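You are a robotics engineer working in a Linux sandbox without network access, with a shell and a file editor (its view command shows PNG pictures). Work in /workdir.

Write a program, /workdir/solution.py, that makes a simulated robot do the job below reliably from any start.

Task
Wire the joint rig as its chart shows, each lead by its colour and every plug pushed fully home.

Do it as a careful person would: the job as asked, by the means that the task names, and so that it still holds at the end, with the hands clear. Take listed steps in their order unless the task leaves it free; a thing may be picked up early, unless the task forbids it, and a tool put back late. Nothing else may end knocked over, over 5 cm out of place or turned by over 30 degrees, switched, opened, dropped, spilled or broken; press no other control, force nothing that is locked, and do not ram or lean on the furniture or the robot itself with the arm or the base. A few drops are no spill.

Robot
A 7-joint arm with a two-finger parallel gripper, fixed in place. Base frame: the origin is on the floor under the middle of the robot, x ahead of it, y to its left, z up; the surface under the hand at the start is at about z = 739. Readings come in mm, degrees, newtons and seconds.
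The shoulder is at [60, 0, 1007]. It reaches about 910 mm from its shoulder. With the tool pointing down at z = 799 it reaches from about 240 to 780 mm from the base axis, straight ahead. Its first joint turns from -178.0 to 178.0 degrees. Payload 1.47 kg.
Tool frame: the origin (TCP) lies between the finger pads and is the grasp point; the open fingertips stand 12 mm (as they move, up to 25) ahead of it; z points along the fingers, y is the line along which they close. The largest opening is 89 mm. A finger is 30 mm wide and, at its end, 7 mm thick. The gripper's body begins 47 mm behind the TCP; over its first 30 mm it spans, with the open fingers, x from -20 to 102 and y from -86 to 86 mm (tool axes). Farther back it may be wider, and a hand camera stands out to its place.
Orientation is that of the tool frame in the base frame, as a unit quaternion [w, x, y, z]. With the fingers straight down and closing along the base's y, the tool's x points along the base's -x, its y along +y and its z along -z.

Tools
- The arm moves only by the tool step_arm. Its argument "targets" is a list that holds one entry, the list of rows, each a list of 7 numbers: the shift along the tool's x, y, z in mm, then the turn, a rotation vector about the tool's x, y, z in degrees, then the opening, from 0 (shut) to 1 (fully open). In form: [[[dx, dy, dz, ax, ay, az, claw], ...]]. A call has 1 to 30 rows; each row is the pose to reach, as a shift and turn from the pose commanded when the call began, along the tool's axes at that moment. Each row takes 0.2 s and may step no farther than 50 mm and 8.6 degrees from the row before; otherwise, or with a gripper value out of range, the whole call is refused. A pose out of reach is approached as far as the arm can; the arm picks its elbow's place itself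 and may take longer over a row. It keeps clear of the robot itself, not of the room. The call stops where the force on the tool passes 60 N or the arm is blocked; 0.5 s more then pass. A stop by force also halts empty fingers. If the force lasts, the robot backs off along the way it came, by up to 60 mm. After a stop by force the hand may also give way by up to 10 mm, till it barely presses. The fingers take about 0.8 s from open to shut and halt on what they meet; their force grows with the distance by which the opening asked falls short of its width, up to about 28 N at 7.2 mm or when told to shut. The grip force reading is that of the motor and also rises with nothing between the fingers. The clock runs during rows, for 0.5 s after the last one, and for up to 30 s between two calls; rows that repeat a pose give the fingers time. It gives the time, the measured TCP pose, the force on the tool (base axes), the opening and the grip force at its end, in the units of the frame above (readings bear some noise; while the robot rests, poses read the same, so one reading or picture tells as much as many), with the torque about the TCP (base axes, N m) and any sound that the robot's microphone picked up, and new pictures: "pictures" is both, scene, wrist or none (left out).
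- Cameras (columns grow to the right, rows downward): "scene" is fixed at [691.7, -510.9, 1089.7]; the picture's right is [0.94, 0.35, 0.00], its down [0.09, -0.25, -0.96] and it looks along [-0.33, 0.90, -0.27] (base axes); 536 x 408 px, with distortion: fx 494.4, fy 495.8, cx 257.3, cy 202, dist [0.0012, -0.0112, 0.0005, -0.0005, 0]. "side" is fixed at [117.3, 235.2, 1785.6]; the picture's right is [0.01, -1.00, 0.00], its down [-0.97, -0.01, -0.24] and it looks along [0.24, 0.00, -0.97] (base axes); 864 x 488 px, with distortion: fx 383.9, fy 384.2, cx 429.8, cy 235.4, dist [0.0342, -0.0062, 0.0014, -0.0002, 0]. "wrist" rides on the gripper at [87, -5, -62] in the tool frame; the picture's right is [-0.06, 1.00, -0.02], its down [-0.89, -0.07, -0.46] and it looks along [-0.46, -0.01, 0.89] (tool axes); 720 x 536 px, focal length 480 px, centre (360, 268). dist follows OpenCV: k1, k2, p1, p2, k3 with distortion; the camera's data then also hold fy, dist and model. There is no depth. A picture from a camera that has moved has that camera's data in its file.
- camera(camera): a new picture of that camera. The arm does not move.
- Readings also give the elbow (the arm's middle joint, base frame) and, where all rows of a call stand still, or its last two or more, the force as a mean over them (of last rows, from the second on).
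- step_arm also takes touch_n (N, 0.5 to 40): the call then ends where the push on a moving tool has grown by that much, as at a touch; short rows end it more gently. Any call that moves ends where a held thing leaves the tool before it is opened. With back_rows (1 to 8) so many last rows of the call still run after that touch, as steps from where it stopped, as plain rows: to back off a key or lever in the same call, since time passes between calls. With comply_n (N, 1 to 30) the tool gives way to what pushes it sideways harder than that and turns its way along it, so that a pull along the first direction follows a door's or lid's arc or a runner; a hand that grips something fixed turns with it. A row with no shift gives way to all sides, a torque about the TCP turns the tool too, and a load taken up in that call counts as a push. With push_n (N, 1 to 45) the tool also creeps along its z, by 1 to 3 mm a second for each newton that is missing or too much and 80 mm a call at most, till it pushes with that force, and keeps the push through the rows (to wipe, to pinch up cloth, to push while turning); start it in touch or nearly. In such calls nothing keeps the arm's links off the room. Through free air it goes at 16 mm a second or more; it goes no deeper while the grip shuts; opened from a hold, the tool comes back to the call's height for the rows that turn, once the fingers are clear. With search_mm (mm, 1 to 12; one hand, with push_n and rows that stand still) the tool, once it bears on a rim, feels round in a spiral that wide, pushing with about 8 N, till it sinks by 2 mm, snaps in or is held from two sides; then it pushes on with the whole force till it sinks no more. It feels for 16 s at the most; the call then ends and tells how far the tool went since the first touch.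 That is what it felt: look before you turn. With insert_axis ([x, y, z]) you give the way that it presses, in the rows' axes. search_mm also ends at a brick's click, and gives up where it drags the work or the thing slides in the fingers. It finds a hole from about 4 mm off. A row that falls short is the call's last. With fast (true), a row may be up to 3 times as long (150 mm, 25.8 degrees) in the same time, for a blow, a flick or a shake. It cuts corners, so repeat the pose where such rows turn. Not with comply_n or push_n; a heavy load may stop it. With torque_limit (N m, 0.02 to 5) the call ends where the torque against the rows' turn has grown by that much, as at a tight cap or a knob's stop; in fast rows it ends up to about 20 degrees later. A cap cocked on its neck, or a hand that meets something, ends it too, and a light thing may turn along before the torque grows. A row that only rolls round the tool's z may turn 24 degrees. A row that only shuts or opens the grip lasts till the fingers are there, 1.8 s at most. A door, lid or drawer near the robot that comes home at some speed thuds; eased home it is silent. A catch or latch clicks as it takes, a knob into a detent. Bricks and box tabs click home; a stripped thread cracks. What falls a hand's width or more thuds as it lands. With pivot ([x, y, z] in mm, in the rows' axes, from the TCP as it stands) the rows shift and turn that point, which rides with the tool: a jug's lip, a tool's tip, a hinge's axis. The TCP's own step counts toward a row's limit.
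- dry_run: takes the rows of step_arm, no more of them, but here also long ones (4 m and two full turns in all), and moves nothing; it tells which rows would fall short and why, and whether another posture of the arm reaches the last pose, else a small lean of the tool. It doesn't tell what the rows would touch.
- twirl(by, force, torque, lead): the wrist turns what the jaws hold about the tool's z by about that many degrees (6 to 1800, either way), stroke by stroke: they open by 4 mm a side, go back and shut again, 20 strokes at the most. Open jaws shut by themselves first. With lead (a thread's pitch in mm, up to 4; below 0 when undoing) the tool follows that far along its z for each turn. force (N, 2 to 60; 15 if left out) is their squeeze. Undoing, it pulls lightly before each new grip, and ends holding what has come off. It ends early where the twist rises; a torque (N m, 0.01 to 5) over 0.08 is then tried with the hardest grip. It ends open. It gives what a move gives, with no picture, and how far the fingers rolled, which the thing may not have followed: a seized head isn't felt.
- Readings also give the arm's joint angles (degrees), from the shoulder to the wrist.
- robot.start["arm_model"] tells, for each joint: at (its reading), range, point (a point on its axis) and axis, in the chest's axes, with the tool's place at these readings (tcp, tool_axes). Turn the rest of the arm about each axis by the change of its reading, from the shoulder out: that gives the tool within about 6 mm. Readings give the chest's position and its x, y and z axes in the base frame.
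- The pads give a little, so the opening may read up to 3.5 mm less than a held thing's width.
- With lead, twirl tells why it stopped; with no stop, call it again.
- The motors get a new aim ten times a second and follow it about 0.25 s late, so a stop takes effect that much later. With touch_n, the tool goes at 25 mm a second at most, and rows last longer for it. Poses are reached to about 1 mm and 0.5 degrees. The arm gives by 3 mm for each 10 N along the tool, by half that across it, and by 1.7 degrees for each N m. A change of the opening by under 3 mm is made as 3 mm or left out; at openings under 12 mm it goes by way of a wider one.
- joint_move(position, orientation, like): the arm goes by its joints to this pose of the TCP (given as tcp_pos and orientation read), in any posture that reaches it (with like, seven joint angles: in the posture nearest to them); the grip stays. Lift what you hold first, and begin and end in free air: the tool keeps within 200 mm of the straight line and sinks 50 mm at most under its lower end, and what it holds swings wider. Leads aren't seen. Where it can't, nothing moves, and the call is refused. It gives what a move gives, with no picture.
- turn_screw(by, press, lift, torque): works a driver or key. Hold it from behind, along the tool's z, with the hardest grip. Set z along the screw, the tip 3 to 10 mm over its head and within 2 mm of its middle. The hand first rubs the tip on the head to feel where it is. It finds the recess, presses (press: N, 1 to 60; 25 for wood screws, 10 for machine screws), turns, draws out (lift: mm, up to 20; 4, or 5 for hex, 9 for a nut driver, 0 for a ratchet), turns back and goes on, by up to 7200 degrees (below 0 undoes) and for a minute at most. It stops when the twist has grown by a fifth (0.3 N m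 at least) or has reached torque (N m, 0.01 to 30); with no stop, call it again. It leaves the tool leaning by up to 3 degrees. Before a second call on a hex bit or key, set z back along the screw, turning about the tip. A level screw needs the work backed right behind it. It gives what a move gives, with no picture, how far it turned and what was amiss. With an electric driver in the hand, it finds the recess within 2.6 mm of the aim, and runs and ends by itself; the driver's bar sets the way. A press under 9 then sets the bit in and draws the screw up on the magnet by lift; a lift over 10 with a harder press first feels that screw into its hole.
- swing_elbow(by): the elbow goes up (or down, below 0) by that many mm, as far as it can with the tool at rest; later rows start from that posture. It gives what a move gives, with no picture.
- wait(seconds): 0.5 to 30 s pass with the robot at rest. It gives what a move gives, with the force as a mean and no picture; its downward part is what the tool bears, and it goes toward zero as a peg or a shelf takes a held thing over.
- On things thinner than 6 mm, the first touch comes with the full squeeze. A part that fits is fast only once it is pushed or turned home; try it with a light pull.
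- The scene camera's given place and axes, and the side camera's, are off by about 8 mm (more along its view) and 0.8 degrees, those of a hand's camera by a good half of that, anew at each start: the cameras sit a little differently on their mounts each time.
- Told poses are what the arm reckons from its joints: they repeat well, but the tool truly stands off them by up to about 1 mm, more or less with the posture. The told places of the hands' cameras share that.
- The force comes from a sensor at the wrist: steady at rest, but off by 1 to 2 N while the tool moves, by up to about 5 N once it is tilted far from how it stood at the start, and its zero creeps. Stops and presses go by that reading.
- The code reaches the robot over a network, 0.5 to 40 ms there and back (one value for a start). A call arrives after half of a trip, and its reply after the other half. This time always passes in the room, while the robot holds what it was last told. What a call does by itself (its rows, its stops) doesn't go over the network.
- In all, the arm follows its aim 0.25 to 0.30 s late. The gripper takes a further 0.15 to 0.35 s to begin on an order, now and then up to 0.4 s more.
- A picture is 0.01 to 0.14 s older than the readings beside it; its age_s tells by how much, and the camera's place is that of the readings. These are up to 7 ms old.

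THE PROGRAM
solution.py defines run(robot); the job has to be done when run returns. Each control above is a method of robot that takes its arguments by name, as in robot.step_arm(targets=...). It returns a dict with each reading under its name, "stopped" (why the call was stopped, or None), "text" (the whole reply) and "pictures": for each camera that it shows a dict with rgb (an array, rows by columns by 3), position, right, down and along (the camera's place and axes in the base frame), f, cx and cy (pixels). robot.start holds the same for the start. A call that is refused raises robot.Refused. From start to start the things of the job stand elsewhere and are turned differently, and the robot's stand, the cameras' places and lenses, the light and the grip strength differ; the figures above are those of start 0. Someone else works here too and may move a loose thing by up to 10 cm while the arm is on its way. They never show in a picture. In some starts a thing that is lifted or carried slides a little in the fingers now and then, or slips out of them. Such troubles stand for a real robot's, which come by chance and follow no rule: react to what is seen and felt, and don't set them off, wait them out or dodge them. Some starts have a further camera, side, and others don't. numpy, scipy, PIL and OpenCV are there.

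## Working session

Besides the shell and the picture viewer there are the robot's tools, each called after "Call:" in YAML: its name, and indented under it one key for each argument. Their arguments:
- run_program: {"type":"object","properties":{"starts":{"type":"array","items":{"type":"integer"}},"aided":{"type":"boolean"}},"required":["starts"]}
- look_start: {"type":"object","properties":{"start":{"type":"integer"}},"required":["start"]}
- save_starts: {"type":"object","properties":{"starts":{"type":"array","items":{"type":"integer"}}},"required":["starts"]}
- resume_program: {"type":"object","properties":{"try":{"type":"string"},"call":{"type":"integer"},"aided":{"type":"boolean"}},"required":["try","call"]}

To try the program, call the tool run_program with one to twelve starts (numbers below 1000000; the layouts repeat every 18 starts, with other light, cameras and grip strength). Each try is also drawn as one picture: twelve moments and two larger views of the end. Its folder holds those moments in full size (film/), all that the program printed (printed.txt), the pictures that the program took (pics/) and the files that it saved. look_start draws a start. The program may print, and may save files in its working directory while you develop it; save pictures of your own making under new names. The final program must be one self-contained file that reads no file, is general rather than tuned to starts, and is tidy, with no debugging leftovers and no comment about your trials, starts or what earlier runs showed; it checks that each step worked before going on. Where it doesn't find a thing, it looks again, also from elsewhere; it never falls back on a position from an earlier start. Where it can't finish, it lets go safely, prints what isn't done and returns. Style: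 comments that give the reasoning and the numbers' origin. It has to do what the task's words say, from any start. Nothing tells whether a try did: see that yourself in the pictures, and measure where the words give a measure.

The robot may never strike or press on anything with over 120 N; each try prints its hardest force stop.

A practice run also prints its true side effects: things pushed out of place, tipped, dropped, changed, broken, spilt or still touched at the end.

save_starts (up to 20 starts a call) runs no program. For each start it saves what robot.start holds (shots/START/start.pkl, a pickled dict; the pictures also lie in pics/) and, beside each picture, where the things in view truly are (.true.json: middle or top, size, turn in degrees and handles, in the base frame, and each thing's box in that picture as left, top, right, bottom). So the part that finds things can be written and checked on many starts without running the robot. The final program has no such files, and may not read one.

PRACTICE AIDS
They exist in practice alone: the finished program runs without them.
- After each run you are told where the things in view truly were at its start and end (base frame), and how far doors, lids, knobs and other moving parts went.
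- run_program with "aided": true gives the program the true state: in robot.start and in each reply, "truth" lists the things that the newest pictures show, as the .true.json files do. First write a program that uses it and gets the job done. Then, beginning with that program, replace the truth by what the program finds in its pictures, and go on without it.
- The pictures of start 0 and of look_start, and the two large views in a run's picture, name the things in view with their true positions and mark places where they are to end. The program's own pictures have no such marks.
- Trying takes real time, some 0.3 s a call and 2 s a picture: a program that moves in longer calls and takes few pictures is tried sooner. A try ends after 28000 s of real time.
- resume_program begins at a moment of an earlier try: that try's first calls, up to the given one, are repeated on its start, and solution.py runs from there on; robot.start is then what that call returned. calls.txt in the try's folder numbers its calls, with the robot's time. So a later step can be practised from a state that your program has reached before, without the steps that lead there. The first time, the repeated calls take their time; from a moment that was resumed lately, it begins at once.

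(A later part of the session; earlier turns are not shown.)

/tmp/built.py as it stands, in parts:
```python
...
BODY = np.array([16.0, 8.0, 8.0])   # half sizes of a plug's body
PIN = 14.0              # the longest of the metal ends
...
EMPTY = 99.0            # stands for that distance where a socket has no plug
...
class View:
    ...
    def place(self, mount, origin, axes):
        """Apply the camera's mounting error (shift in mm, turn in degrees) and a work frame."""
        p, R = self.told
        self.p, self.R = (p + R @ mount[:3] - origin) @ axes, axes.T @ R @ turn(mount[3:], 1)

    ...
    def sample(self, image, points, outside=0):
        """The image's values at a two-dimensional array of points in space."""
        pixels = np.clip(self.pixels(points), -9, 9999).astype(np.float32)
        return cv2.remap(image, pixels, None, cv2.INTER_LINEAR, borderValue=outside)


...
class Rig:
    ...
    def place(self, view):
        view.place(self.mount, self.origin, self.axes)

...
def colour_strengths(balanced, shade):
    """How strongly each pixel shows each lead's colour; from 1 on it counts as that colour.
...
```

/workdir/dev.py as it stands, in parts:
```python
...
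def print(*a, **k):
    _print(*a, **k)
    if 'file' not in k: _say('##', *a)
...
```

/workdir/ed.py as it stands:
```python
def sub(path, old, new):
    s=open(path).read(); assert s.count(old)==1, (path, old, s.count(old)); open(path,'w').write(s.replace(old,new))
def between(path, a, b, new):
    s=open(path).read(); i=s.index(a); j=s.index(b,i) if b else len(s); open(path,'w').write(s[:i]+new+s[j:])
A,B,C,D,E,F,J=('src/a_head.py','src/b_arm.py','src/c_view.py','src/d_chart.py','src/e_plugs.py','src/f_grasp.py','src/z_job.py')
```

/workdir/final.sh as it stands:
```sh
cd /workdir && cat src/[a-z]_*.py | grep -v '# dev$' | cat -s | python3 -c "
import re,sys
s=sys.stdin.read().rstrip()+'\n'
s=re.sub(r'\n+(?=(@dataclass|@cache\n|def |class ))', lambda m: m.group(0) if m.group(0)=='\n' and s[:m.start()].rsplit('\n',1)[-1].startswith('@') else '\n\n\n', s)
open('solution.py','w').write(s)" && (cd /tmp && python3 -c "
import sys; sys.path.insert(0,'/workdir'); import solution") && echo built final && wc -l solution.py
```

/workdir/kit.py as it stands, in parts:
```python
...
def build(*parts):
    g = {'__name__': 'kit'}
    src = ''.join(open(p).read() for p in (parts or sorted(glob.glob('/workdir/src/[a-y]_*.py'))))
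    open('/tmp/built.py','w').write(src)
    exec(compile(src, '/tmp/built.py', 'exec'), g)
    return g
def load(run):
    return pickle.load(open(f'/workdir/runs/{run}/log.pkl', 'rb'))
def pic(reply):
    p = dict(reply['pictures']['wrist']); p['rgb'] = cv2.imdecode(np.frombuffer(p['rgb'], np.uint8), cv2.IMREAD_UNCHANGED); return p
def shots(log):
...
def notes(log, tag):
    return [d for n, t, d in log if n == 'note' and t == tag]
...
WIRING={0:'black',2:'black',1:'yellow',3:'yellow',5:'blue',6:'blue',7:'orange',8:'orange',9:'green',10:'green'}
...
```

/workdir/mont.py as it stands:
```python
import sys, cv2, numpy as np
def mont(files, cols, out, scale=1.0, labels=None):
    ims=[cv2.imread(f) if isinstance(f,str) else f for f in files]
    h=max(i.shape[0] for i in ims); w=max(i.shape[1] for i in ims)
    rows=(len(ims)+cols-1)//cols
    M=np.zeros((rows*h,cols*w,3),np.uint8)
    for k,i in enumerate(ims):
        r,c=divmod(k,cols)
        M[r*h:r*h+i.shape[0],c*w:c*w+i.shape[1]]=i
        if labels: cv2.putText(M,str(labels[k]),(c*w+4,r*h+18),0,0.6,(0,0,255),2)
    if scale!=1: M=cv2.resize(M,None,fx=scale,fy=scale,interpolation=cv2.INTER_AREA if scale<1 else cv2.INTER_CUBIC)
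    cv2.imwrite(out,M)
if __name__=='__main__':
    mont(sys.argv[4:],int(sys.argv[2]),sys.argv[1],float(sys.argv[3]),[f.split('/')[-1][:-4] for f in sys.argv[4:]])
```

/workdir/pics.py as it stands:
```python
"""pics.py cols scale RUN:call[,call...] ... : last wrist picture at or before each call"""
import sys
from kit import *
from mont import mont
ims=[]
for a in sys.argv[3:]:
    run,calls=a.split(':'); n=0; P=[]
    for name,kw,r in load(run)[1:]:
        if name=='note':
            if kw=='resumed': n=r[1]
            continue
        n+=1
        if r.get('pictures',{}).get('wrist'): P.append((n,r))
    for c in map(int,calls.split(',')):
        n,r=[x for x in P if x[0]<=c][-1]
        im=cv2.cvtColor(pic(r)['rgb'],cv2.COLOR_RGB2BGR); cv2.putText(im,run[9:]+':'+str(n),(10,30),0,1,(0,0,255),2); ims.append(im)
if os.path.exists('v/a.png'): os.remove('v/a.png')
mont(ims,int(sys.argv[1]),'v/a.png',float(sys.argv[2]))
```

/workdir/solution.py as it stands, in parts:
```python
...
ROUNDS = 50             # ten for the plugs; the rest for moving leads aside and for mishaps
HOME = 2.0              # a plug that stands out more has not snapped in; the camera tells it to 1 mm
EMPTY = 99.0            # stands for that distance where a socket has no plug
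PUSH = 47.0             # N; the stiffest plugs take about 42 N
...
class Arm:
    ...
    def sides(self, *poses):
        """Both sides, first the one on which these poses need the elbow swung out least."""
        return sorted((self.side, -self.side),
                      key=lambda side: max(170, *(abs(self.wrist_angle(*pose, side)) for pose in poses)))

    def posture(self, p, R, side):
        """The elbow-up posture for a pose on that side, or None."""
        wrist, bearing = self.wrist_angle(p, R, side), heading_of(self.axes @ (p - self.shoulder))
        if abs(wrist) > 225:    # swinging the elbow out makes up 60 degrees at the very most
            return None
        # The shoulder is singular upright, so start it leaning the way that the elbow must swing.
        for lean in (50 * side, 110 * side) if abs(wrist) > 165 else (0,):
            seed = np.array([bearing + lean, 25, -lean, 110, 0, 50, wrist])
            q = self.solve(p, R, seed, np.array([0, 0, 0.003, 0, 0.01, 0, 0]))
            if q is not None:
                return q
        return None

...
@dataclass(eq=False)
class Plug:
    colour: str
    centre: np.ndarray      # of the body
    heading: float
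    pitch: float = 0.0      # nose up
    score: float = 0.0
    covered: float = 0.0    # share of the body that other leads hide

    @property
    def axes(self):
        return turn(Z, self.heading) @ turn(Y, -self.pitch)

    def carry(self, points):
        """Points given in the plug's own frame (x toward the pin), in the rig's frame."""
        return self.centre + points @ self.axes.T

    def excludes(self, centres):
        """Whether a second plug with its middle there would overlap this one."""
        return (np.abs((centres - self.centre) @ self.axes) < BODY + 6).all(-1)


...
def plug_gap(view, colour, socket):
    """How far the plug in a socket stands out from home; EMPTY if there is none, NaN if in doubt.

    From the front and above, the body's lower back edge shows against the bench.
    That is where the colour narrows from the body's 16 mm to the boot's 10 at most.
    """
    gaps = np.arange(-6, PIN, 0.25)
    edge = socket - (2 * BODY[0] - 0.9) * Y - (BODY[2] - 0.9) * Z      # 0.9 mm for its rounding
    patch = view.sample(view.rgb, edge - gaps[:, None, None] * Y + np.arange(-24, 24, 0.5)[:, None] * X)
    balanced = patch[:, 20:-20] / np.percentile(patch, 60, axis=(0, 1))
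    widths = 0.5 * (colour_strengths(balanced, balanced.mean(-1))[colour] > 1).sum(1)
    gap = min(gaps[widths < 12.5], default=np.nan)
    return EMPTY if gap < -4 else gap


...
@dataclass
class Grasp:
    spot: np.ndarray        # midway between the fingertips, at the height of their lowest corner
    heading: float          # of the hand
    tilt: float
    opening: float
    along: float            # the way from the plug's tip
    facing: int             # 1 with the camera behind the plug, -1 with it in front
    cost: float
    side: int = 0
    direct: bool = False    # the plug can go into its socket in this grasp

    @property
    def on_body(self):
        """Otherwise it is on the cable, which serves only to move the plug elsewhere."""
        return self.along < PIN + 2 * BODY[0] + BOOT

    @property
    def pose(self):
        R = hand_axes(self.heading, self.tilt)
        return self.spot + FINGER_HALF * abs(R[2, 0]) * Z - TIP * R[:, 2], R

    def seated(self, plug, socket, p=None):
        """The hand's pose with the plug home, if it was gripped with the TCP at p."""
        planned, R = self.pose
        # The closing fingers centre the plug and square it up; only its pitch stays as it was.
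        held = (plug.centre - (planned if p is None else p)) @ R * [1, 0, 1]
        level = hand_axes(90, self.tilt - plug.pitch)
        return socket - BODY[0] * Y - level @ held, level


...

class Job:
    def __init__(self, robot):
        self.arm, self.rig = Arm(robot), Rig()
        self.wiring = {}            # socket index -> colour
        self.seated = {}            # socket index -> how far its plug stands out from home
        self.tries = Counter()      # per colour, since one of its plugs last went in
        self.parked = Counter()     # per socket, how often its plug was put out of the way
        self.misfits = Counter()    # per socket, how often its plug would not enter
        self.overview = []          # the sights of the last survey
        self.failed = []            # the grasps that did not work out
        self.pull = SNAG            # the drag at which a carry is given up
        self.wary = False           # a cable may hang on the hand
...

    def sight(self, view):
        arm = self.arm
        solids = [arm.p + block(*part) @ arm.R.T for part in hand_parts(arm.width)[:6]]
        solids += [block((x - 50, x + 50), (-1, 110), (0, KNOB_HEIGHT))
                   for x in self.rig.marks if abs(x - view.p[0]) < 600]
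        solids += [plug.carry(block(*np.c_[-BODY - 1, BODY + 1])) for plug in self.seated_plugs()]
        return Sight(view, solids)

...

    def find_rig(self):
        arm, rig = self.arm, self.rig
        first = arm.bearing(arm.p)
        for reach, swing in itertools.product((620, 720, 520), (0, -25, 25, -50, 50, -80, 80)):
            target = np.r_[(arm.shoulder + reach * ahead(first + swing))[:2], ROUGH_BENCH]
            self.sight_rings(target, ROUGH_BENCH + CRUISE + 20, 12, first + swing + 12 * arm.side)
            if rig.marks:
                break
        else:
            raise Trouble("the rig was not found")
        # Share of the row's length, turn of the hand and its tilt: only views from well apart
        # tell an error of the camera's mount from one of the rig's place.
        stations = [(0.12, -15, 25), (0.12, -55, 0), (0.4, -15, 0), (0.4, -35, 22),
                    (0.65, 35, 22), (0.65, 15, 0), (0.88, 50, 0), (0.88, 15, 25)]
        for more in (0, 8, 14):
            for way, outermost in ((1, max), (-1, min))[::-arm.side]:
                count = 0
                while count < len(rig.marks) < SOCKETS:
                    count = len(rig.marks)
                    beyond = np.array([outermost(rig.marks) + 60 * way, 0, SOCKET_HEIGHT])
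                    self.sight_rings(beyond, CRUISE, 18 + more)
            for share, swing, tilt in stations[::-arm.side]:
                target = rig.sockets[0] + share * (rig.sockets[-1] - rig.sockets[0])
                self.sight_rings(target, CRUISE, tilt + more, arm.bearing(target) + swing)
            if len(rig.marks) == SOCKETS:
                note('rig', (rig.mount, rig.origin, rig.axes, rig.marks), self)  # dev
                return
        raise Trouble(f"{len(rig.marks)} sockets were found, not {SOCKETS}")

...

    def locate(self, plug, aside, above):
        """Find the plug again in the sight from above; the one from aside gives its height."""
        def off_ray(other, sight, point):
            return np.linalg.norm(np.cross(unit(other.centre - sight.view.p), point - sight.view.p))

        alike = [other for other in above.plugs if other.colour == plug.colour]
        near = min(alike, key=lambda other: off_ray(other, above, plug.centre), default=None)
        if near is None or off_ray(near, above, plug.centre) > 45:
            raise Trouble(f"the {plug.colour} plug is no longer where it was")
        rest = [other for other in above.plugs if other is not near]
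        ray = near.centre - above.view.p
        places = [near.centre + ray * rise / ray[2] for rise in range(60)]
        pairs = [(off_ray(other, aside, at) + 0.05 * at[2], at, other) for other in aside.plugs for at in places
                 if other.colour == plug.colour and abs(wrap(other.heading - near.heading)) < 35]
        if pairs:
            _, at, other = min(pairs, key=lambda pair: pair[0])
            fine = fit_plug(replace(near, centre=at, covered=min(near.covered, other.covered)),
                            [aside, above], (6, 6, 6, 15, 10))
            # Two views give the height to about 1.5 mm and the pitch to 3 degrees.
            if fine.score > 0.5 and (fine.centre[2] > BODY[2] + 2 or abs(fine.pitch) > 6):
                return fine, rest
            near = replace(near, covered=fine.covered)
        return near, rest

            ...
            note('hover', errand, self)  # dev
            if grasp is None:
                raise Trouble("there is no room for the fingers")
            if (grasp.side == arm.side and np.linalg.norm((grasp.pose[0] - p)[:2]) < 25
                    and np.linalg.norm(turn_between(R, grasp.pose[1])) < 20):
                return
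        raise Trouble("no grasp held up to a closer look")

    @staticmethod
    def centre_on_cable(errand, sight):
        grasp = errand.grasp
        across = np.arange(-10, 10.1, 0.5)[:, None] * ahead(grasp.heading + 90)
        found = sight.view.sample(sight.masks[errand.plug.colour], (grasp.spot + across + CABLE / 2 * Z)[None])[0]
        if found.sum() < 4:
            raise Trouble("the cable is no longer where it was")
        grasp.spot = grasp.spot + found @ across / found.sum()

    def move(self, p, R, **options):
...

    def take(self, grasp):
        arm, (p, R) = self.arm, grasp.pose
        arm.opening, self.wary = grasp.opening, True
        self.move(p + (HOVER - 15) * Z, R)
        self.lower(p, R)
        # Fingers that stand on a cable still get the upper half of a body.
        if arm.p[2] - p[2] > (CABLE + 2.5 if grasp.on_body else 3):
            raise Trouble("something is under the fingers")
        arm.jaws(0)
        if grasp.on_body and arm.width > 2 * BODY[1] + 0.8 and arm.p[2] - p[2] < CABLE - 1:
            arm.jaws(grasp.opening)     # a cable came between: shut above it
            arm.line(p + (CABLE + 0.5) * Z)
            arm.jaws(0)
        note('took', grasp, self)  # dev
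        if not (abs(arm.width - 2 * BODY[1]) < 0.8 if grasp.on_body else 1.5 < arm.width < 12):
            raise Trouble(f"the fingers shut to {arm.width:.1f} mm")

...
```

```bash
cd /workdir && grep -H "Trouble\|did not go\|stuck" runs/02[01789]_*/printed.txt | cut -c1-130; grep -B3 -A8 "no longer" runs/029_start40019/trace.txt | cut -c1-160; python3 - <<'EOF'
import glob,re
for f in sorted(glob.glob('runs/02[01789]_*/trace.txt')):
    t=[float(x) for x in re.findall(r'press \d+ \(\S+ (\S+) ',open(f).read())]
    if len(t)>=10: print(f[5:-10],' '.join('%.1f'%x for x in t))
EOF
```

```text
runs/020_start0/printed.txt:Trouble with the orange lead: something held the hand back.
runs/020_start0/printed.txt:Trouble with the orange lead: something is under the fingers.
runs/020_start4/printed.txt:Trouble with the black lead: something is under the fingers.
runs/020_start4/printed.txt:Trouble with the black lead: something is under the fingers.
runs/021_start1805/printed.txt:Trouble with the yellow lead: something held the hand back.
runs/021_start1805/printed.txt:Trouble with the yellow lead: something is under the fingers.
runs/021_start1805/printed.txt:Trouble with the yellow lead: something held the hand back.
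runs/021_start1805/printed.txt:Trouble with the yellow lead: something is under the fingers.
runs/021_start5409/printed.txt:Trouble with the black lead: the black plug is no longer where it was.
runs/021_start5409/printed.txt:Trouble with the black lead: the black plug is no longer where it was.
runs/021_start5409/printed.txt:Trouble with the orange lead: there is nowhere to lay the plug.
runs/021_start5409/printed.txt:Trouble with the orange lead: a pose is out of reach.
runs/021_start5409/printed.txt:Trouble with the orange lead: there is nowhere to lay the plug.
runs/021_start5409/printed.txt:Trouble with the orange lead: a pose is out of reach.
runs/021_start5409/printed.txt:Trouble with the orange lead: there is nowhere to lay the plug.
runs/021_start5409/printed.txt:Trouble with the green lead: something held the hand back.
runs/021_start7210/printed.txt:Trouble with the black lead: the black plug is no longer where it was.
runs/021_start7210/printed.txt:Trouble with the black lead: the black plug is no longer where it was.
runs/021_start7210/printed.txt:Trouble with the black lead: the black plug is no longer where it was.
runs/027_start24020/printed.txt:Trouble with the yellow lead: something held the hand back.
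runs/029_start40019/printed.txt:Trouble with the black lead: the cable is no longer where it was.
runs/029_start41498/printed.txt:Trouble with the yellow lead: something held the hand back.
 460   810s survey 0 of 1 log 550
 492   850s survey 1 of 1 log 583
 492   850s choice black (164.6 2.6 8.0) h450 p0 s0.00 c1.00 -> 2  BURIED46 total5.8 CABLE79 h444 t8 o18 f1 side-1 cost4.3 RELOCATE
 495   863s ## Trouble with the black lead: the cable is no longer where it was.
 501   874s gap 0 -0.5
 503   876s gap 2 -0.25
 505   878s gap 2 -0.25
 507   881s gap 0 -0.5
 509   883s gap 1 0.0
 511   885s gap 2 -0.25
 513   887s gap 3 -0.25
 515   888s gap 5 0.0
020_start0 -1.7 -1.6 -1.7 -0.6 -2.2 -1.4 -0.9 -0.7 -0.6 -1.2
020_start1 -1.1 -1.0 0.6 0.8 -0.5 -0.3 -1.1 0.8 0.8 -0.4
020_start16 -0.5 -1.0 -0.4 -1.5 -1.3 -0.2 -5.4 0.0 0.2 0.0 -3.7 0.6
020_start2 -1.2 -0.9 0.1 -0.9 -1.0 -0.1 -1.3 -0.5 -1.3 -1.4
020_start4 -0.7 -0.8 -6.7 -0.9 0.6 0.0 -0.0 -0.4 -2.2 0.4 0.3
020_start6 -0.8 0.2 -0.4 0.9 -0.4 -0.6 -1.1 -1.2 0.6 -1.3
021_start10812 -0.3 -0.2 -0.3 0.2 -0.7 0.4 0.7 0.7 -0.2 -0.2
021_start12613 -0.1 -0.1 -0.0 0.0 0.7 0.6 -0.2 0.1 -0.0 -0.0
021_start14414 0.3 0.0 1.1 0.9 0.1 0.1 0.7 0.5 0.4 1.0
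021_start16215 0.5 0.2 -1.8 -3.1 -0.2 0.2 0.3 -0.3 0.5 0.4
021_start18017 -0.3 0.3 0.1 1.0 0.3 0.4 0.9 0.4 2.8 0.2
021_start1805 0.2 0.2 0.1 -12.7 -6.2 5.0 0.6 0.6 0.7 0.7 0.2 0.1 -0.6
021_start3607 -0.1 -0.4 -0.0 0.2 0.2 -0.5 -0.1 -0.1 -0.3 0.5
021_start5409 -0.6 -0.0 0.3 -0.3 0.6 0.0 0.8 0.1 -0.0 -2.8
021_start7210 0.3 -0.8 0.4 1.3 0.7 -0.1 0.5 0.2 0.4 -0.0
021_start9011 -0.1 -0.6 -0.2 0.3 -0.2 -1.0 -0.5 -0.5 -0.1 -0.7
027_start24020 0.2 0.0 0.5 0.5 0.3 0.4 -0.3 0.1 0.2 1.0
027_start27355 0.1 8.1 0.9 -0.6 0.8 1.1 0.7 0.3 0.9 1.1
028_start30006 0.2 0.9 1.0 0.2 0.2 4.1 1.2 0.4 0.1 -0.2 0.6
028_start30673 0.3 0.0 1.3 0.1 -0.2 0.3 0.7 0.8 0.6 -3.7 1.1
028_start31340 -0.7 6.1 -0.4 -0.5 -0.7 -0.5 -0.5 -0.4 -0.3 -0.8
028_start32007 0.5 0.1 0.1 1.6 -0.1 0.1 -0.4 0.4 0.5 0.5
028_start32674 0.8 0.8 -3.5 0.5 0.5 1.3 1.1 1.2 0.9 -0.3
028_start33344 -0.3 0.0 -0.3 -0.9 -0.4 -0.5 -0.2 -0.3 -0.3 0.2
029_start40019 0.0 1.4 0.7 0.4 1.9 0.3 1.6 0.7 0.3 1.5
029_start40759 0.1 -0.4 0.2 0.2 0.2 -0.4 0.3 0.3 0.2 -0.1
029_start41498 0.1 0.2 -0.4 0.4 0.2 -0.4 -0.1 0.5 0.9 0.5
029_start42237 0.6 0.5 0.6 0.6 0.3 0.6 0.8 0.5 0.4 0.2
029_start42976 0.5 0.5 -1.1 -0.4 -1.1 0.3 0.1 -0.4 -0.9 0.1
029_start43720 0.4 -0.5 -0.0 -0.2 -0.0 0.1 -2.6 -0.5 -0.6 0.3
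```

```bash
cd /workdir && awk '$1>=380 && $1<=470' runs/029_start40019/trace.txt | cut -c1-140; grep -n "gap 2" runs/029_start40019/trace.txt; grep -h " gap " runs/02[789]*/trace.txt | awk '{ if ($5=="nan" || $5>1.2 || $5<-1.2) print $4, $5 }' | sort | uniq -c; cat t12.py
```

```text
 382   681s   took w4.0 dz0.0
 386   691s   set down [ 691. -237.   25.] h120
 400   724s survey 1 of 1 log 472
 400   724s choice green (609.3 -112.3 8.0) h125 p-0 s1.73 c0.00 -> 9   total1.5 body38 h125 t8 o27 f1 side1 cost0.0 direct
 406   736s   hover green (608.6 -112.1 8.0) h125 p-0 s1.75 c0.00 body38 h125 t8 o27 f1 side1 cost0.0 direct
 409   743s   took w15.9 dz0.0
 414   753s   touch -5.8
 423   762s   press 9 (0.1 1.5 -0.0) F (-0.5 -19.7 1.4) None w15.9 
 430   776s gap 9 -0.25
 432   779s gap 10 0.0
 434   781s gap 9 0.0
 436   782s gap 8 0.25
 438   786s gap 7 0.25
 440   787s gap 6 -0.25
 442   789s gap 5 0.0
 444   790s gap 3 0.25
 446   794s gap 2 99.0
 448   796s gap 2 99.0
 450   798s gap 1 0.25
 452   799s gap 0 -0.25
 460   810s survey 0 of 1 log 550
43: 258   465s gap 2 -0.25
83: 446   794s gap 2 99.0
84: 448   796s gap 2 99.0
92: 503   876s gap 2 -0.25
93: 505   878s gap 2 -0.25
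96: 511   885s gap 2 -0.25
      1 0 12.0
      1 0 6.75
      1 0 8.5
      1 1 -1.25
      2 1 99.0
      1 2 2.75
      2 2 99.0
      1 3 -1.5
      1 3 -1.75
      1 3 -2.0
      2 5 1.5
      1 5 1.75
from kit import *
from mont import mont
import sys
G=build(); globals().update({k:G[k] for k in('X','Y','Z','BODY','PIN')})
ims=[]
for run in sys.argv[1:]:
    out=[]
    for n,(k,g),s,so in before_notes(G,run,'gap'):
        c=WIRING[k]; g=G['plug_gap'](s.view,c,so[k]); out.append('%d:%s'%(k,g if g is None else round(float(g),1)))
        gaps=np.arange(-45,30,0.5); edge=so[k]-(32-0.9)*Y-7.1*Z
        pr=edge-gaps[:,None,None]*Y+np.arange(-20,20,0.5)[:,None]*X
        a=s.view.sample(s.view.rgb,pr)[...,::-1].copy(); b=s.view.sample(s.strengths[c]*s.seen,pr); b=cv2.cvtColor((b*60).clip(0,255).astype(np.uint8),cv2.COLOR_GRAY2BGR)
        a[90,::3]=(0,0,255); ims.append(np.hstack([a,b]))
    print(run,*out)
if os.path.exists('v/a.png'): os.remove('v/a.png')
mont(ims,10,'v/a.png',1.15)
```

```bash
cd /workdir && cat > t12.py <<'EOF'
"""all gap readings, crops of the odd ones"""
from kit import *
from mont import mont
import sys
from multiprocessing import Pool
G=build(); globals().update({k:G[k] for k in('X','Y','Z','BODY','PIN')})
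def work(run):
    log=load(run); mount,origin,axes,marks=notes(log,'rig')[0]; so=np.array([[x,0,40] for x in sorted(marks)]); n=0; out=[]; ims=[]; allg=[]
    for name,kw,r in log[1:]:
        if name!='note':
            n+=1
            if r.get('pictures',{}).get('wrist'): last=r
        elif kw=='gap':
            k=r[0]; v=G['View'](pic(last)); v.place(mount,origin,axes); g=G['plug_gap'](v,WIRING[k],so[k]); allg.append(g)
            if not abs(g)<1.3:
                out.append('%d:%d=%.1f'%(n,k,g))
                gaps=np.arange(-45,30,0.33); edge=so[k]-(32-0.9)*Y-7.1*Z
                a=v.sample(v.rgb,edge-gaps[:,None,None]*Y+np.arange(-24,24,0.33)[:,None]*X)[...,::-1].copy()
                a[136,::3]=(0,0,255); cv2.putText(a,'%s %d'%(run[9:],n),(2,200),0,.5,(0,0,255),1); cv2.putText(a,'%d: %.1f'%(k,g),(2,220),0,.5,(0,0,255),1); ims.append(a)
    return run,out,ims,allg
R=Pool(2).map(work,[a.replace('runs/','') for a in sys.argv[1:]])
for run,out,_,_ in R:
    if out: print(run,*out)
print(sum(len(r[3]) for r in R),'readings')
if os.path.exists('v/a.png'): os.remove('v/a.png')
mont([i for r in R for i in r[2]],10,'v/a.png',1.1)
EOF
python3 t12.py runs/027_start24020 runs/027_start27355 runs/028_* runs/029_* runs/021_*
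```

```text
027_start24020 553:1=99.0
027_start27355 186:0=8.5 188:0=6.8 190:0=12.0
028_start30673 634:3=-1.5
028_start31340 101:5=1.5 103:5=1.8 545:5=1.5
028_start33344 556:2=2.8
029_start40019 446:2=99.0 448:2=99.0
029_start41498 723:1=99.0
021_start12613 198:0=2.0
021_start18017 522:2=99.0 528:0=-3.5
021_start1805 227:10=99.0 229:10=99.0 231:10=99.0 381:3=nan 383:3=nan 385:3=nan 487:1=99.0 489:1=99.0 491:1=99.0 493:3=nan 495:3=nan 497:3=nan 524:1=99.0 526:1=99.0 528:1=99.0 530:3=nan 532:3=nan 534:3=nan 561:1=99.0 563:1=99.0 565:1=99.0 567:3=nan 569:3=nan 571:3=nan
021_start5409 170:2=99.0 172:2=99.0 174:2=99.0 196:2=99.0 198:2=99.0 200:2=99.0 251:8=99.0 253:8=99.0 255:8=99.0 257:7=99.0 259:7=99.0 261:7=99.0 280:8=99.0 282:8=99.0 284:8=99.0 286:7=99.0 288:7=99.0 290:7=99.0 378:8=99.0 380:8=99.0 382:8=99.0 384:7=99.0 386:7=99.0 388:7=99.0 405:8=99.0 407:8=99.0 409:8=99.0 411:7=99.0 413:7=99.0 415:7=99.0 438:8=99.0 440:8=99.0 442:8=99.0 444:7=99.0 446:7=99.0 448:7=99.0 501:10=99.0 503:10=99.0 505:10=99.0 507:9=99.0 509:9=99.0 511:9=99.0
021_start7210 280:2=99.0 282:2=99.0 284:2=99.0 519:2=99.0 521:2=99.0 523:2=99.0 546:2=99.0 548:2=99.0 550:2=99.0
585 readings
```

```bash
cd /workdir && python3 t12.py runs/027_start27355 runs/028_start33344 runs/029_start40019 runs/021_start12613 runs/021_start18017 >/dev/null; cp v/a.png v/b.png; python3 pics.py 3 0.75 029_start40019:446,448,503 021_start1805:381 027_start27355:186 021_start18017:522; awk '$1>=160 && $1<=192' runs/027_start27355/trace.txt | cut -c1-140;  grep "gap 0" runs/027_start27355/trace.txt
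```

```text
 161   278s   hover black (-29.6 -56.9 8.0) h136 p-0 s1.72 c0.00 body38 h136 t8 o27 f1 side-1 cost0.0 direct
 164   290s   took w16.1 dz0.0
 170   303s   touch -9.0
 172   306s   entered False
 175   313s   touch -6.6
 176   330s   press -4 (-0.6 0.5 2.2) F (0.1 -1.0 -1.1) snap w16.1 stopped
 179   358s   press 3 (-0.4 -0.6 -0.2) F (2.1 -10.6 0.4) None w16.1 
 186   458s gap 0 8.5
 188   460s gap 0 6.75
 190   461s gap 0 12.0
 186   458s gap 0 8.5
 188   460s gap 0 6.75
 190   461s gap 0 12.0
 559  1166s gap 0 0.75
```

View /workdir/v/a.png

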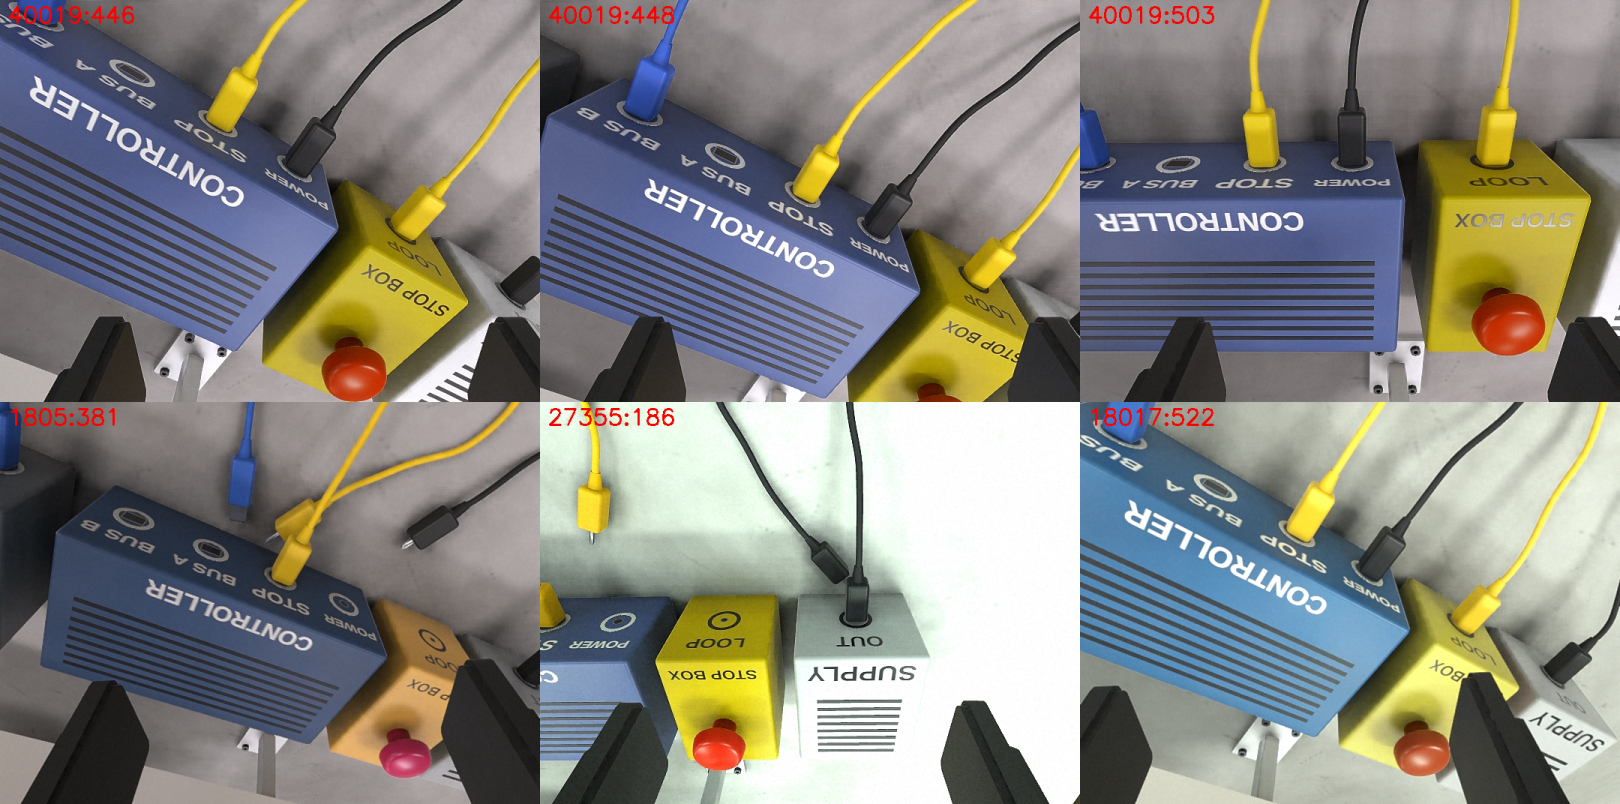

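View /workdir/v/b.png

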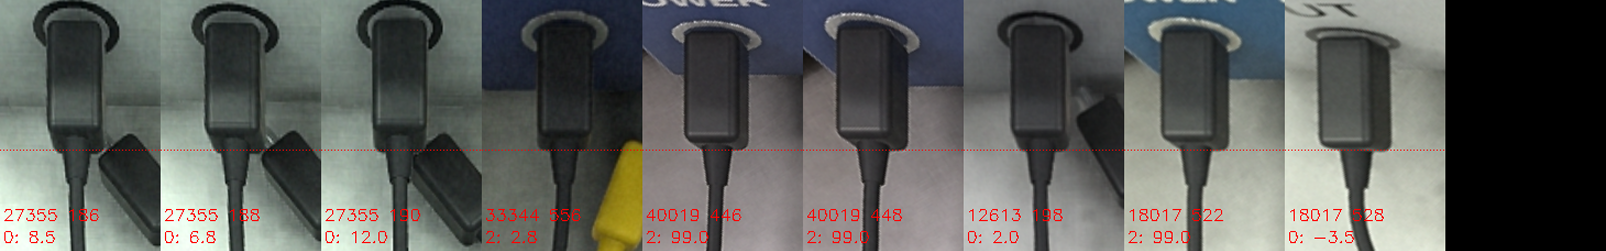

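```bash
cd /workdir && python3 - <<'EOF'
from ed import *
between(E,'''    From the front and above, the body's lower''','''def fit_plug''','''    From the front and above, the body's lower back edge shows against the bench.
    That is where the colour ends on one side of the boot or the other, 5 to 7 mm from the axis.
    """
    gaps, across = np.arange(-6, PIN, 0.25), np.arange(-24, 24, 0.5)
    edge = socket - (2 * BODY[0] - 1.2) * Y - (BODY[2] - 0.9) * Z      # less a little for its rounding
    patch = view.sample(view.rgb, edge - gaps[:, None, None] * Y + across[:, None] * X)
    balanced = patch / np.percentile(patch, 60, axis=(0, 1))
    # Ahead of that edge lies the glossy top, which may be pale and have a bright line along its rim.
    strength = ndimage.grey_closing(colour_strengths(balanced, balanced.mean(-1))[colour], (12, 1))
    weaker = np.min([strength[:, np.abs(across - side) <= 1].mean(1) for side in (-6, 6)], axis=0)
    gap = min(gaps[weaker < np.where(gaps < -2, 0.4, 1)], default=np.nan)
    return EMPTY if gap <= -2 else gap


''')
EOF
sed -i 's/^print(sum(len(r\[3\]) for r in R),.readings.)/A=np.array([g for r in R for g in r[3]]); print(len(A),"readings",np.percentile(A[np.abs(A)<3],(1,10,50,90,99)))/' t12.py; python3 t12.py runs/027_start24020 runs/027_start27355 runs/028_* runs/029_* runs/021_* runs/020_* | sed 's/=99.0/=E/g' | cut -c1-600
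```

```text
027_start24020 553:1=E
027_start27355 188:0=1.5
028_start31340 101:5=1.5 103:5=2.0 545:5=1.5
029_start41498 723:1=E
021_start1805 227:10=E 229:10=E 231:10=E 383:3=4.0 487:1=E 489:1=E 491:1=E 493:3=6.2 495:3=nan 497:3=3.0 524:1=E 526:1=E 528:1=E 530:3=6.2 532:3=nan 534:3=2.5 561:1=E 563:1=E 565:1=E 567:3=2.5 569:3=11.0
021_start5409 170:2=E 172:2=E 174:2=E 196:2=E 198:2=E 200:2=E 251:8=E 253:8=E 255:8=E 257:7=E 259:7=E 261:7=E 280:8=E 282:8=E 284:8=E 286:7=E 288:7=E 290:7=E 378:8=E 380:8=E 382:8=E 384:7=E 386:7=E 388:7=E 405:8=E 407:8=E 409:8=E 411:7=E 413:7=E 415:7=E 438:8=E 440:8=E 442:8=E 444:7=E 446:7=E 448:7=E 501:10=E 503:10=E 505:10=E 507:9=E 509:9=E 511:9=E
021_start7210 280:2=E 282:2=E 284:2=E 519:2=E 521:2=E 523:2=E 546:2=E 548:2=E 550:2=E
020_start0 457:8=E 459:8=E 461:8=E 482:8=E 484:8=E 486:8=E 527:1=1.5
020_start16 301:2=1.5 571:2=1.5
020_start4 104:3=1.5 201:2=E 203:2=E 205:2=E 414:2=E 416:2=E 418:2=E 536:0=1.5
020_start6 429:3=1.8 577:3=1.5
723 readings [-1.   -0.25  0.25  0.75  1.5 ]
```

```bash
cd /workdir && python3 - <<'EOF'
from ed import *
sub(E,'''(2 * BODY[0] - 1.2) * Y - (BODY[2] - 0.9) * Z      # less a little for its rounding''','''(2 * BODY[0] - 0.9) * Y - (BODY[2] - 0.9) * Z      # 0.9 mm for its rounding''')
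sub(J,'''    def sight(self, view):
        arm = self.arm
''','''    def sight(self, view):
        """The view just taken, with the fingers, the modules and the seated plugs blanked out."""
        arm = self.arm
''')
sub(J,'''    def find_rig(self):
        arm, rig = self.arm, self.rig
''','''    def find_rig(self):
        """Look round till a row of rings shows, follow it to both ends, then view it from many sides."""
        arm, rig = self.arm, self.rig
''')
sub(J,'''    def centre_on_cable(errand, sight):
''','''    def centre_on_cable(errand, sight):
        """Shift the grasp sideways onto the cable, of whose width at least 2 mm have to show."""
''')
sub(J,'''    def take(self, grasp):
''','''    def take(self, grasp):
        """Come down and shut the fingers. Their opening tells whether they hold the right thing."""
''')
sub(J,'''class Job:
''','''class Job:
    """The whole task. Once the rig is found, all places are in its frame."""

''')
sub(F,'''class Grasp:
''','''class Grasp:
    """A way to take hold of a lead from above."""
''')
sub(E,'''class Plug:
''','''class Plug:
    """A plug as the camera found it, in the rig's frame."""
''')
sub(B,'''so start it leaning the way''','''so seed it leaning the way''')
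sub(A,'''HOME = 2.0              # a plug that stands out more has not snapped in; the camera tells it to 1 mm
''','''HOME = 2.0              # a plug that stands out by more has not snapped in; the camera tells it to 1 mm
''')
EOF
sh final.sh; awk 'length>120{print FNR": "length}' solution.py; grep -n -i "note(\|SPY\|truth\|scatter\|# dev\|trial\|open(" solution.py; grep -n -i "start" solution.py | grep -v "robot.start"; python3 - <<'EOF'
import ast,re,symtable
src=open('solution.py').read(); t=ast.parse(src)
names=[n.name for n in ast.walk(t) if isinstance(n,(ast.FunctionDef,ast.ClassDef))]+[x.id for n in t.body if isinstance(n,ast.Assign) for x in ast.walk(n.targets[0]) if isinstance(x,ast.Name)]+[a.asname or a.name for n in t.body if isinstance(n,(ast.Import,ast.ImportFrom)) for a in n.names]
print('unused',[n for n in names if len(re.findall(r'\b'+n+r'\b',src))<2])
for f in ast.walk(t):
    if isinstance(f,ast.FunctionDef):
        st={x.id for x in ast.walk(f) if isinstance(x,ast.Name) and isinstance(x.ctx,ast.Store)}|{a.arg for a in f.args.args}; ld={x.id for x in ast.walk(f) if isinstance(x,ast.Name) and isinstance(x.ctx,ast.Load)}
        if st-ld-{'_'}: print(f.name,st-ld-{'_'})
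import builtins,solution
def walk(s):
    for y in s.get_symbols():
        if y.is_global() and y.is_referenced() and not hasattr(solution,y.get_name()) and not hasattr(builtins,y.get_name()): print('undefined',y.get_name())
    for c in s.get_children(): walk(c)
walk(symtable.symtable(src,'s','exec'))
EOF
sed -n '1,62p' solution.py; sed -n '/def roll_over/,$p' solution.py
```

```text
built final
1448 solution.py
unused []
locate {'self'}
"""Wire the joint rig as its chart shows, using the wrist camera, the force sensor and the microphone.

1. The rings printed round the sockets give the rig's place and calibrate the camera's mount.
2. The chart gives each socket's colour.
3. Each round surveys the bench and takes the plug whose lead will hinder the others least.
   The plug is looked at again from close by, gripped, and pushed in till it snaps home.
   A lead that is in the way or under another is laid elsewhere first.
4. The camera measures how far home each plug is, after its push and again at the end.

Lengths are in mm, angles in degrees and forces in N.
"""
import itertools
from collections import Counter
from dataclasses import dataclass, replace
from functools import cache, cached_property

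import cv2
import numpy as np
from scipy import ndimage
from scipy.optimize import least_squares
from scipy.spatial.transform import Rotation

X, Y, Z = np.eye(3)

# The hand, from the robot's description.
FULL_OPENING = 89.0
TIP = 24.5              # fingertips ahead of the TCP at openings under 30 mm
FINGER_HALF = 15.0      # half a finger's width
ROUGH_BENCH = 739.0     # good to 10 mm; it serves for the first look only

# The make of the rig, scaled off calibrated pictures.
SOCKETS = 12            # in one row, in the order of the dots on the chart
RING = 11.0             # middle radius of the 3 mm wide ring printed round each socket
SOCKET_HEIGHT = 40.0
MODULE_HEIGHT = 86.0
KNOB_HEIGHT = 142.0     # the knobs and the stop button stand on the modules, 30 mm or more back
CRUISE = 200.0          # TCP height at which the fingertips clear the knobs by 30 mm
BENCH_DEPTH = 285.0     # from the faces to the front edge of the bench
BODY = np.array([16.0, 8.0, 8.0])   # half sizes of a plug's body
PIN = 14.0              # the longest of the metal ends
BOOT = 13.0             # the stiff sleeve between body and cable
CABLE = 5.0
LEAD = 430.0            # from the tip of one plug to the boot of the other
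# Body, pin and boot as (x, y, z) ranges in a plug's frame.
PLUG_PARTS = np.array([np.c_[-BODY, BODY], [(BODY[0], BODY[0] + PIN), (-6, 6), (-4, 4)],
                       [(-BODY[0] - BOOT, -BODY[0]), (-4.5, 4.5), (-4.5, 4.5)]])
HUES = {"orange": 24, "yellow": 52, "green": 135, "blue": 222}      # the fifth lead is black

HOVER = 70.0            # from this far over a grasp, the plug is in the middle of the picture
ROUNDS = 50             # ten for the plugs; the rest for moving leads aside and for mishaps
HOME = 2.0              # a plug that stands out by more has not snapped in; the camera tells it to 1 mm
EMPTY = 99.0            # stands for that distance where a socket has no plug
PUSH = 47.0             # N; the stiffest plugs take about 42 N
SNAG = 5.0              # N; a lead drags with under 1 N, and the sensor is off by up to 2 N in motion


class Trouble(Exception):
    """A step did not work out."""


def unit(v):
    return v / np.linalg.norm(v, axis=-1, keepdims=True)
    def roll_over(self, way):
        """Tip the held plug, which rests on the bench, onto its next face: a flat pin won't go in on edge.

        It tips past 45 degrees; at 58 the hand's body still clears the bench.
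        """
        def pose(roll, lift):
            R = hand_axes(heading, 0, roll * way)
            return middle + lift * Z - (TIP - BODY[2]) * R[:, 2], R

        arm = self.arm
        heading, middle = heading_of(-arm.R[:, 0]), arm.p + (TIP - BODY[2]) * arm.R[:, 2]
        if pose(58, 0)[1][1, 2] < -0.35:    # the wrist would come over the knobs
            way = -way
        if all(arm.creep(*pose(roll, 25)) for roll in (0, 30, 58)):
            self.lower(*pose(58, 3))
        arm.jaws(22)
        arm.creep(arm.p - 25 * arm.R[:, 2])
        arm.creep(*pose(0, 50))

    def press(self, home, level, rest):
        """Push on in steps till the plug snaps home or slides in the fingers, then ease off.

        The push bends the arm aside by about 0.4 mm/N and tips the hand, which would jam the pin.
        So each step also yields to the side force and levels the hand again.
        Tells whether the push went on past a snap.
        """
        arm, after = self.arm, 0
        for _ in range(22):
            (at, axes), load = arm.measured(), arm.force - rest
            after += arm.snapped        # it snaps 1.5 mm before it bottoms, so three more steps follow
            if after > 3 or -load[1] > PUSH or at[1] > home[1] + 4 and not after:
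                break
            arm.line(arm.p + 2 * Y + 0.4 * load * [1, 0, 1], level @ axes.T @ arm.R)
        arm.line(arm.measured()[0] - (not arm.snapped) * Y, level, speed=25)
        return after > 0

    def press_by_boot(self, k, level):
        """Push on the back of a plug that stands in its socket; unlike a grip, that can't slip or cock it.

        The fingertips' front corners bear on it at the height of its axis, to either side of the boot.
        """
        arm = self.arm
        home = self.rig.sockets[k] - 2 * BODY[0] * Y + level @ [FINGER_HALF, 0, -TIP]
        arm.jaws(26)
        arm.p, arm.R = arm.measured()
        arm.creep(home - PIN * Y, level)
        arm.jaws(10)        # between the widths of boot and body
        rest = arm.force
        arm.creep(home, speed=8)
        self.press(home, level, rest)

    def entered(self):
        """A pin that is in its hole can't be moved aside."""
        at = self.arm.p
        free = self.arm.creep(at + 5 * X, speed=5)
        self.arm.line(at, speed=25)
        return not free

    def insert(self, k, home, level):
        """Push the held plug in, feeling for the hole if it meets the rim; tells whether it entered."""
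        arm, before, rest = self.arm, self.arm.p, self.arm.force
        arm.snapped = False
        for search in (0, 4, 9):
            arm.creep(home + 4 * Y, speed=8)
            if search and not arm.snapped:
                arm.send(np.zeros((4, 6)), push_n=12, search_mm=search, insert_axis=(Y @ arm.R).tolist())
                arm.p, arm.R = arm.measured()
            # The catch begins 7 mm short of home, and the shortest pin is 10 mm long.
            if arm.snapped or arm.p[1] > home[1] - 8 or self.entered():
                if self.press(home, level, rest):
                    return True
                if arm.snapped or self.entered():
                    self.press_by_boot(k, level)
                    return True
            arm.line(np.r_[arm.p[0], before[1], arm.p[2]], speed=25)
            arm.p, arm.R = arm.measured()       # a search leaves the arm's aim off by some mm
            arm.line(before, level, speed=25)
            if arm.width < 1.5:
                raise Trouble("the plug slipped out")
        return False

    def deliver(self, errand):
        """Take the held plug into its socket, or if that is not its errand or fails, lay it down."""
        arm, plug, grasp, k = self.arm, errand.plug, errand.grasp, errand.socket
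        stand = arm.p[2] - (plug.centre[2] - BODY[2]) * grasp.on_body
        home, level = grasp.seated(plug, self.rig.sockets[k], arm.measured()[0])
        arm.line(arm.p + 4 * Z - 3 * Y)     # off the bench and the modules: any force now is the lead's
        if grasp.direct:
            self.carry(home - (PIN + 4) * Y, level, stand)
            if self.insert(k, home, level):
                self.seated[k] = 0 if arm.snapped else 2 * HOME
                self.let_go()
                self.wary = False
                self.inspect([k])
                if k not in self.unfinished:
                    self.tries[plug.colour], self.failed = 0, []
                return
            print(f"The {plug.colour} plug did not go in; it is laid down and taken anew.")
            self.misfits[k] += 1
        elif errand.buried and not grasp.on_body:
            self.draw_out(errand)
        self.set_down(errand, stand)
        if grasp.direct and self.misfits[k] > 1:
            # One roll one way, then three back, then five: a twisted lead allows only one way.
            self.roll_over((-1) ** int(np.sqrt(self.misfits[k] - 2)))
        self.let_go()

    def unjam(self, k):
        """Draw out a plug that is stuck short of home, to be taken anew; if it won't come, push again."""
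        arm, socket = self.arm, self.rig.sockets[k]
        plug = Plug(self.wiring[k], socket - (BODY[0] + self.seated[k]) * Y, 90)
        print(f"The {plug.colour} plug is stuck short of home; it is drawn out again.")
        errand = Errand(plug, k, socket[0], False, 0)
        errand.grasp = self.plan(errand, [grasp for grasp in grasp_options(plug, [], 0) if grasp.heading == 90])
        if errand.grasp is None:
            raise Trouble("a pose is out of reach")
        p, R = errand.grasp.pose
        self.go(np.r_[p[:2], CRUISE], R, errand.grasp.side)
        self.take(errand.grasp)
        arm.creep(p - (PIN + 6) * Y, force=35, speed=8)
        arm.snapped = False
        if self.entered():
            self.press_by_boot(k, R)
        else:
            del self.seated[k]
            self.set_down(errand, p[2] - SOCKET_HEIGHT + BODY[2])
        self.let_go()

    def let_go(self):
        """Open by 5 mm a side and, once above the neighbours, wide: a springy lead may wedge in the gap."""
        arm = self.arm
        arm.jaws(max(arm.opening, 18, min(arm.width + 10, 30)))
        arm.creep(arm.p + 22 * Z)
        if clearance((arm.p, arm.R), 60, self.seated_plugs()) > 0:
            arm.jaws(60)

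    def abandon(self):
        """Lower what is held till it rests on something, and let go."""
        arm = self.arm
        if arm.opening == 0:
            self.lower(np.r_[arm.p[:2], min(arm.p[2], TIP + 6)], arm.R)
        self.let_go()

    def inspect(self, sockets):
        """See how far home the plugs are. Leads on the bench can mislead, so news takes two views."""
        for k in sorted(sockets, reverse=self.arm.side > 0):
            socket, gaps = self.rig.sockets[k], [self.seated.get(k, EMPTY)]
            for aside in (25 * Y, 45 * X, 40 * Y - 45 * X):
                gap = plug_gap(self.look_at(socket + aside, CRUISE, 0), self.wiring[k], socket)
                alike = [other for other in gaps if abs(gap - other) < 1.5]
                if alike:
                    self.seated[k] = min(gap, *alike)
                    break
                gaps.append(gap)
            self.seated = {k: gap for k, gap in self.seated.items() if gap != EMPTY}

    def fetch(self, errand):
        """Run an errand. A lead that keeps snagging may be drawn a little harder each time."""
        colour = errand.plug.colour
        self.pull = min(SNAG + self.tries[colour], 2 * SNAG)
        self.tries[colour] += not errand.parks
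        self.parked[errand.socket] += errand.parks
        try:
            self.close_in(errand)
            self.take(errand.grasp)
            self.deliver(errand)
        except Trouble as trouble:
            print(f"Trouble with the {colour} lead: {trouble}.")
            self.failed += filter(None, [errand.grasp])
            self.abandon()
            self.inspect(self.homes(colour))

    def wire(self):
        """Go on till a look at all sockets shows every plug home, or three searches find nothing to do."""
        idle = 0
        for _ in range(ROUNDS):
            try:
                if len(self.seated) < len(self.wiring):
                    errand = self.choose(self.survey(wide=False)) or self.choose(self.survey(wide=True))
                    if errand:
                        self.fetch(errand)
                        continue
                self.inspect(self.wiring)
                stuck = [k for k in self.unfinished if k in self.seated]
                if stuck:
                    self.unjam(stuck[0])
                elif not self.unfinished or (idle := idle + 1) > 2:
                    return
            except Trouble as trouble:
                print(f"Trouble: {trouble}.")
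                self.abandon()


def run(robot):
    job = Job(robot)
    try:
        job.find_rig()
        job.find_wiring()
        job.wire()
        job.look_at(job.rig.sockets.mean(0) - 100 * Y, 340, 0)      # leaves the hand well clear
    except Trouble as trouble:
        print(f"Giving up: {trouble}.")
    if not job.wiring:
        print("Not done: nothing is wired.")
    for k in job.unfinished:
        print(f"Not done: the {job.wiring[k]} plug is not home in socket {k + 1} from the left.")
```

```bash
cd /workdir && python3 - <<'EOF'
from ed import *
sub(J,'''    def locate(self, plug, aside, above):''','''    @staticmethod
    def locate(plug, aside, above):''')
sub(J,'''        print("Not done: nothing is wired.")
''','''        print("Not done: nothing is wired.")
    elif not job.unfinished:
        print(f"Done: all plugs are home; none stands out by more than {max(0, *job.seated.values()):.1f} mm.")
''')
EOF
sh final.sh; cp solution.py old/final_v6.py; md5sum solution.py; python3 -c "
print([(120006+18*53*k+l) for k,l in enumerate((11,12,13,14,15,17))], [(240012+18*59*k+l) for k,l in enumerate((0,1,3,4,6,8))], 120006%18, 240012%18)"
```

```text
built final
1451 solution.py
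0bd096bb4105d8375d93dc0f2477cc4d  solution.py
[120017, 120972, 121927, 122882, 123837, 124793] [240012, 241075, 242139, 243202, 244266, 245330] 0 0
```

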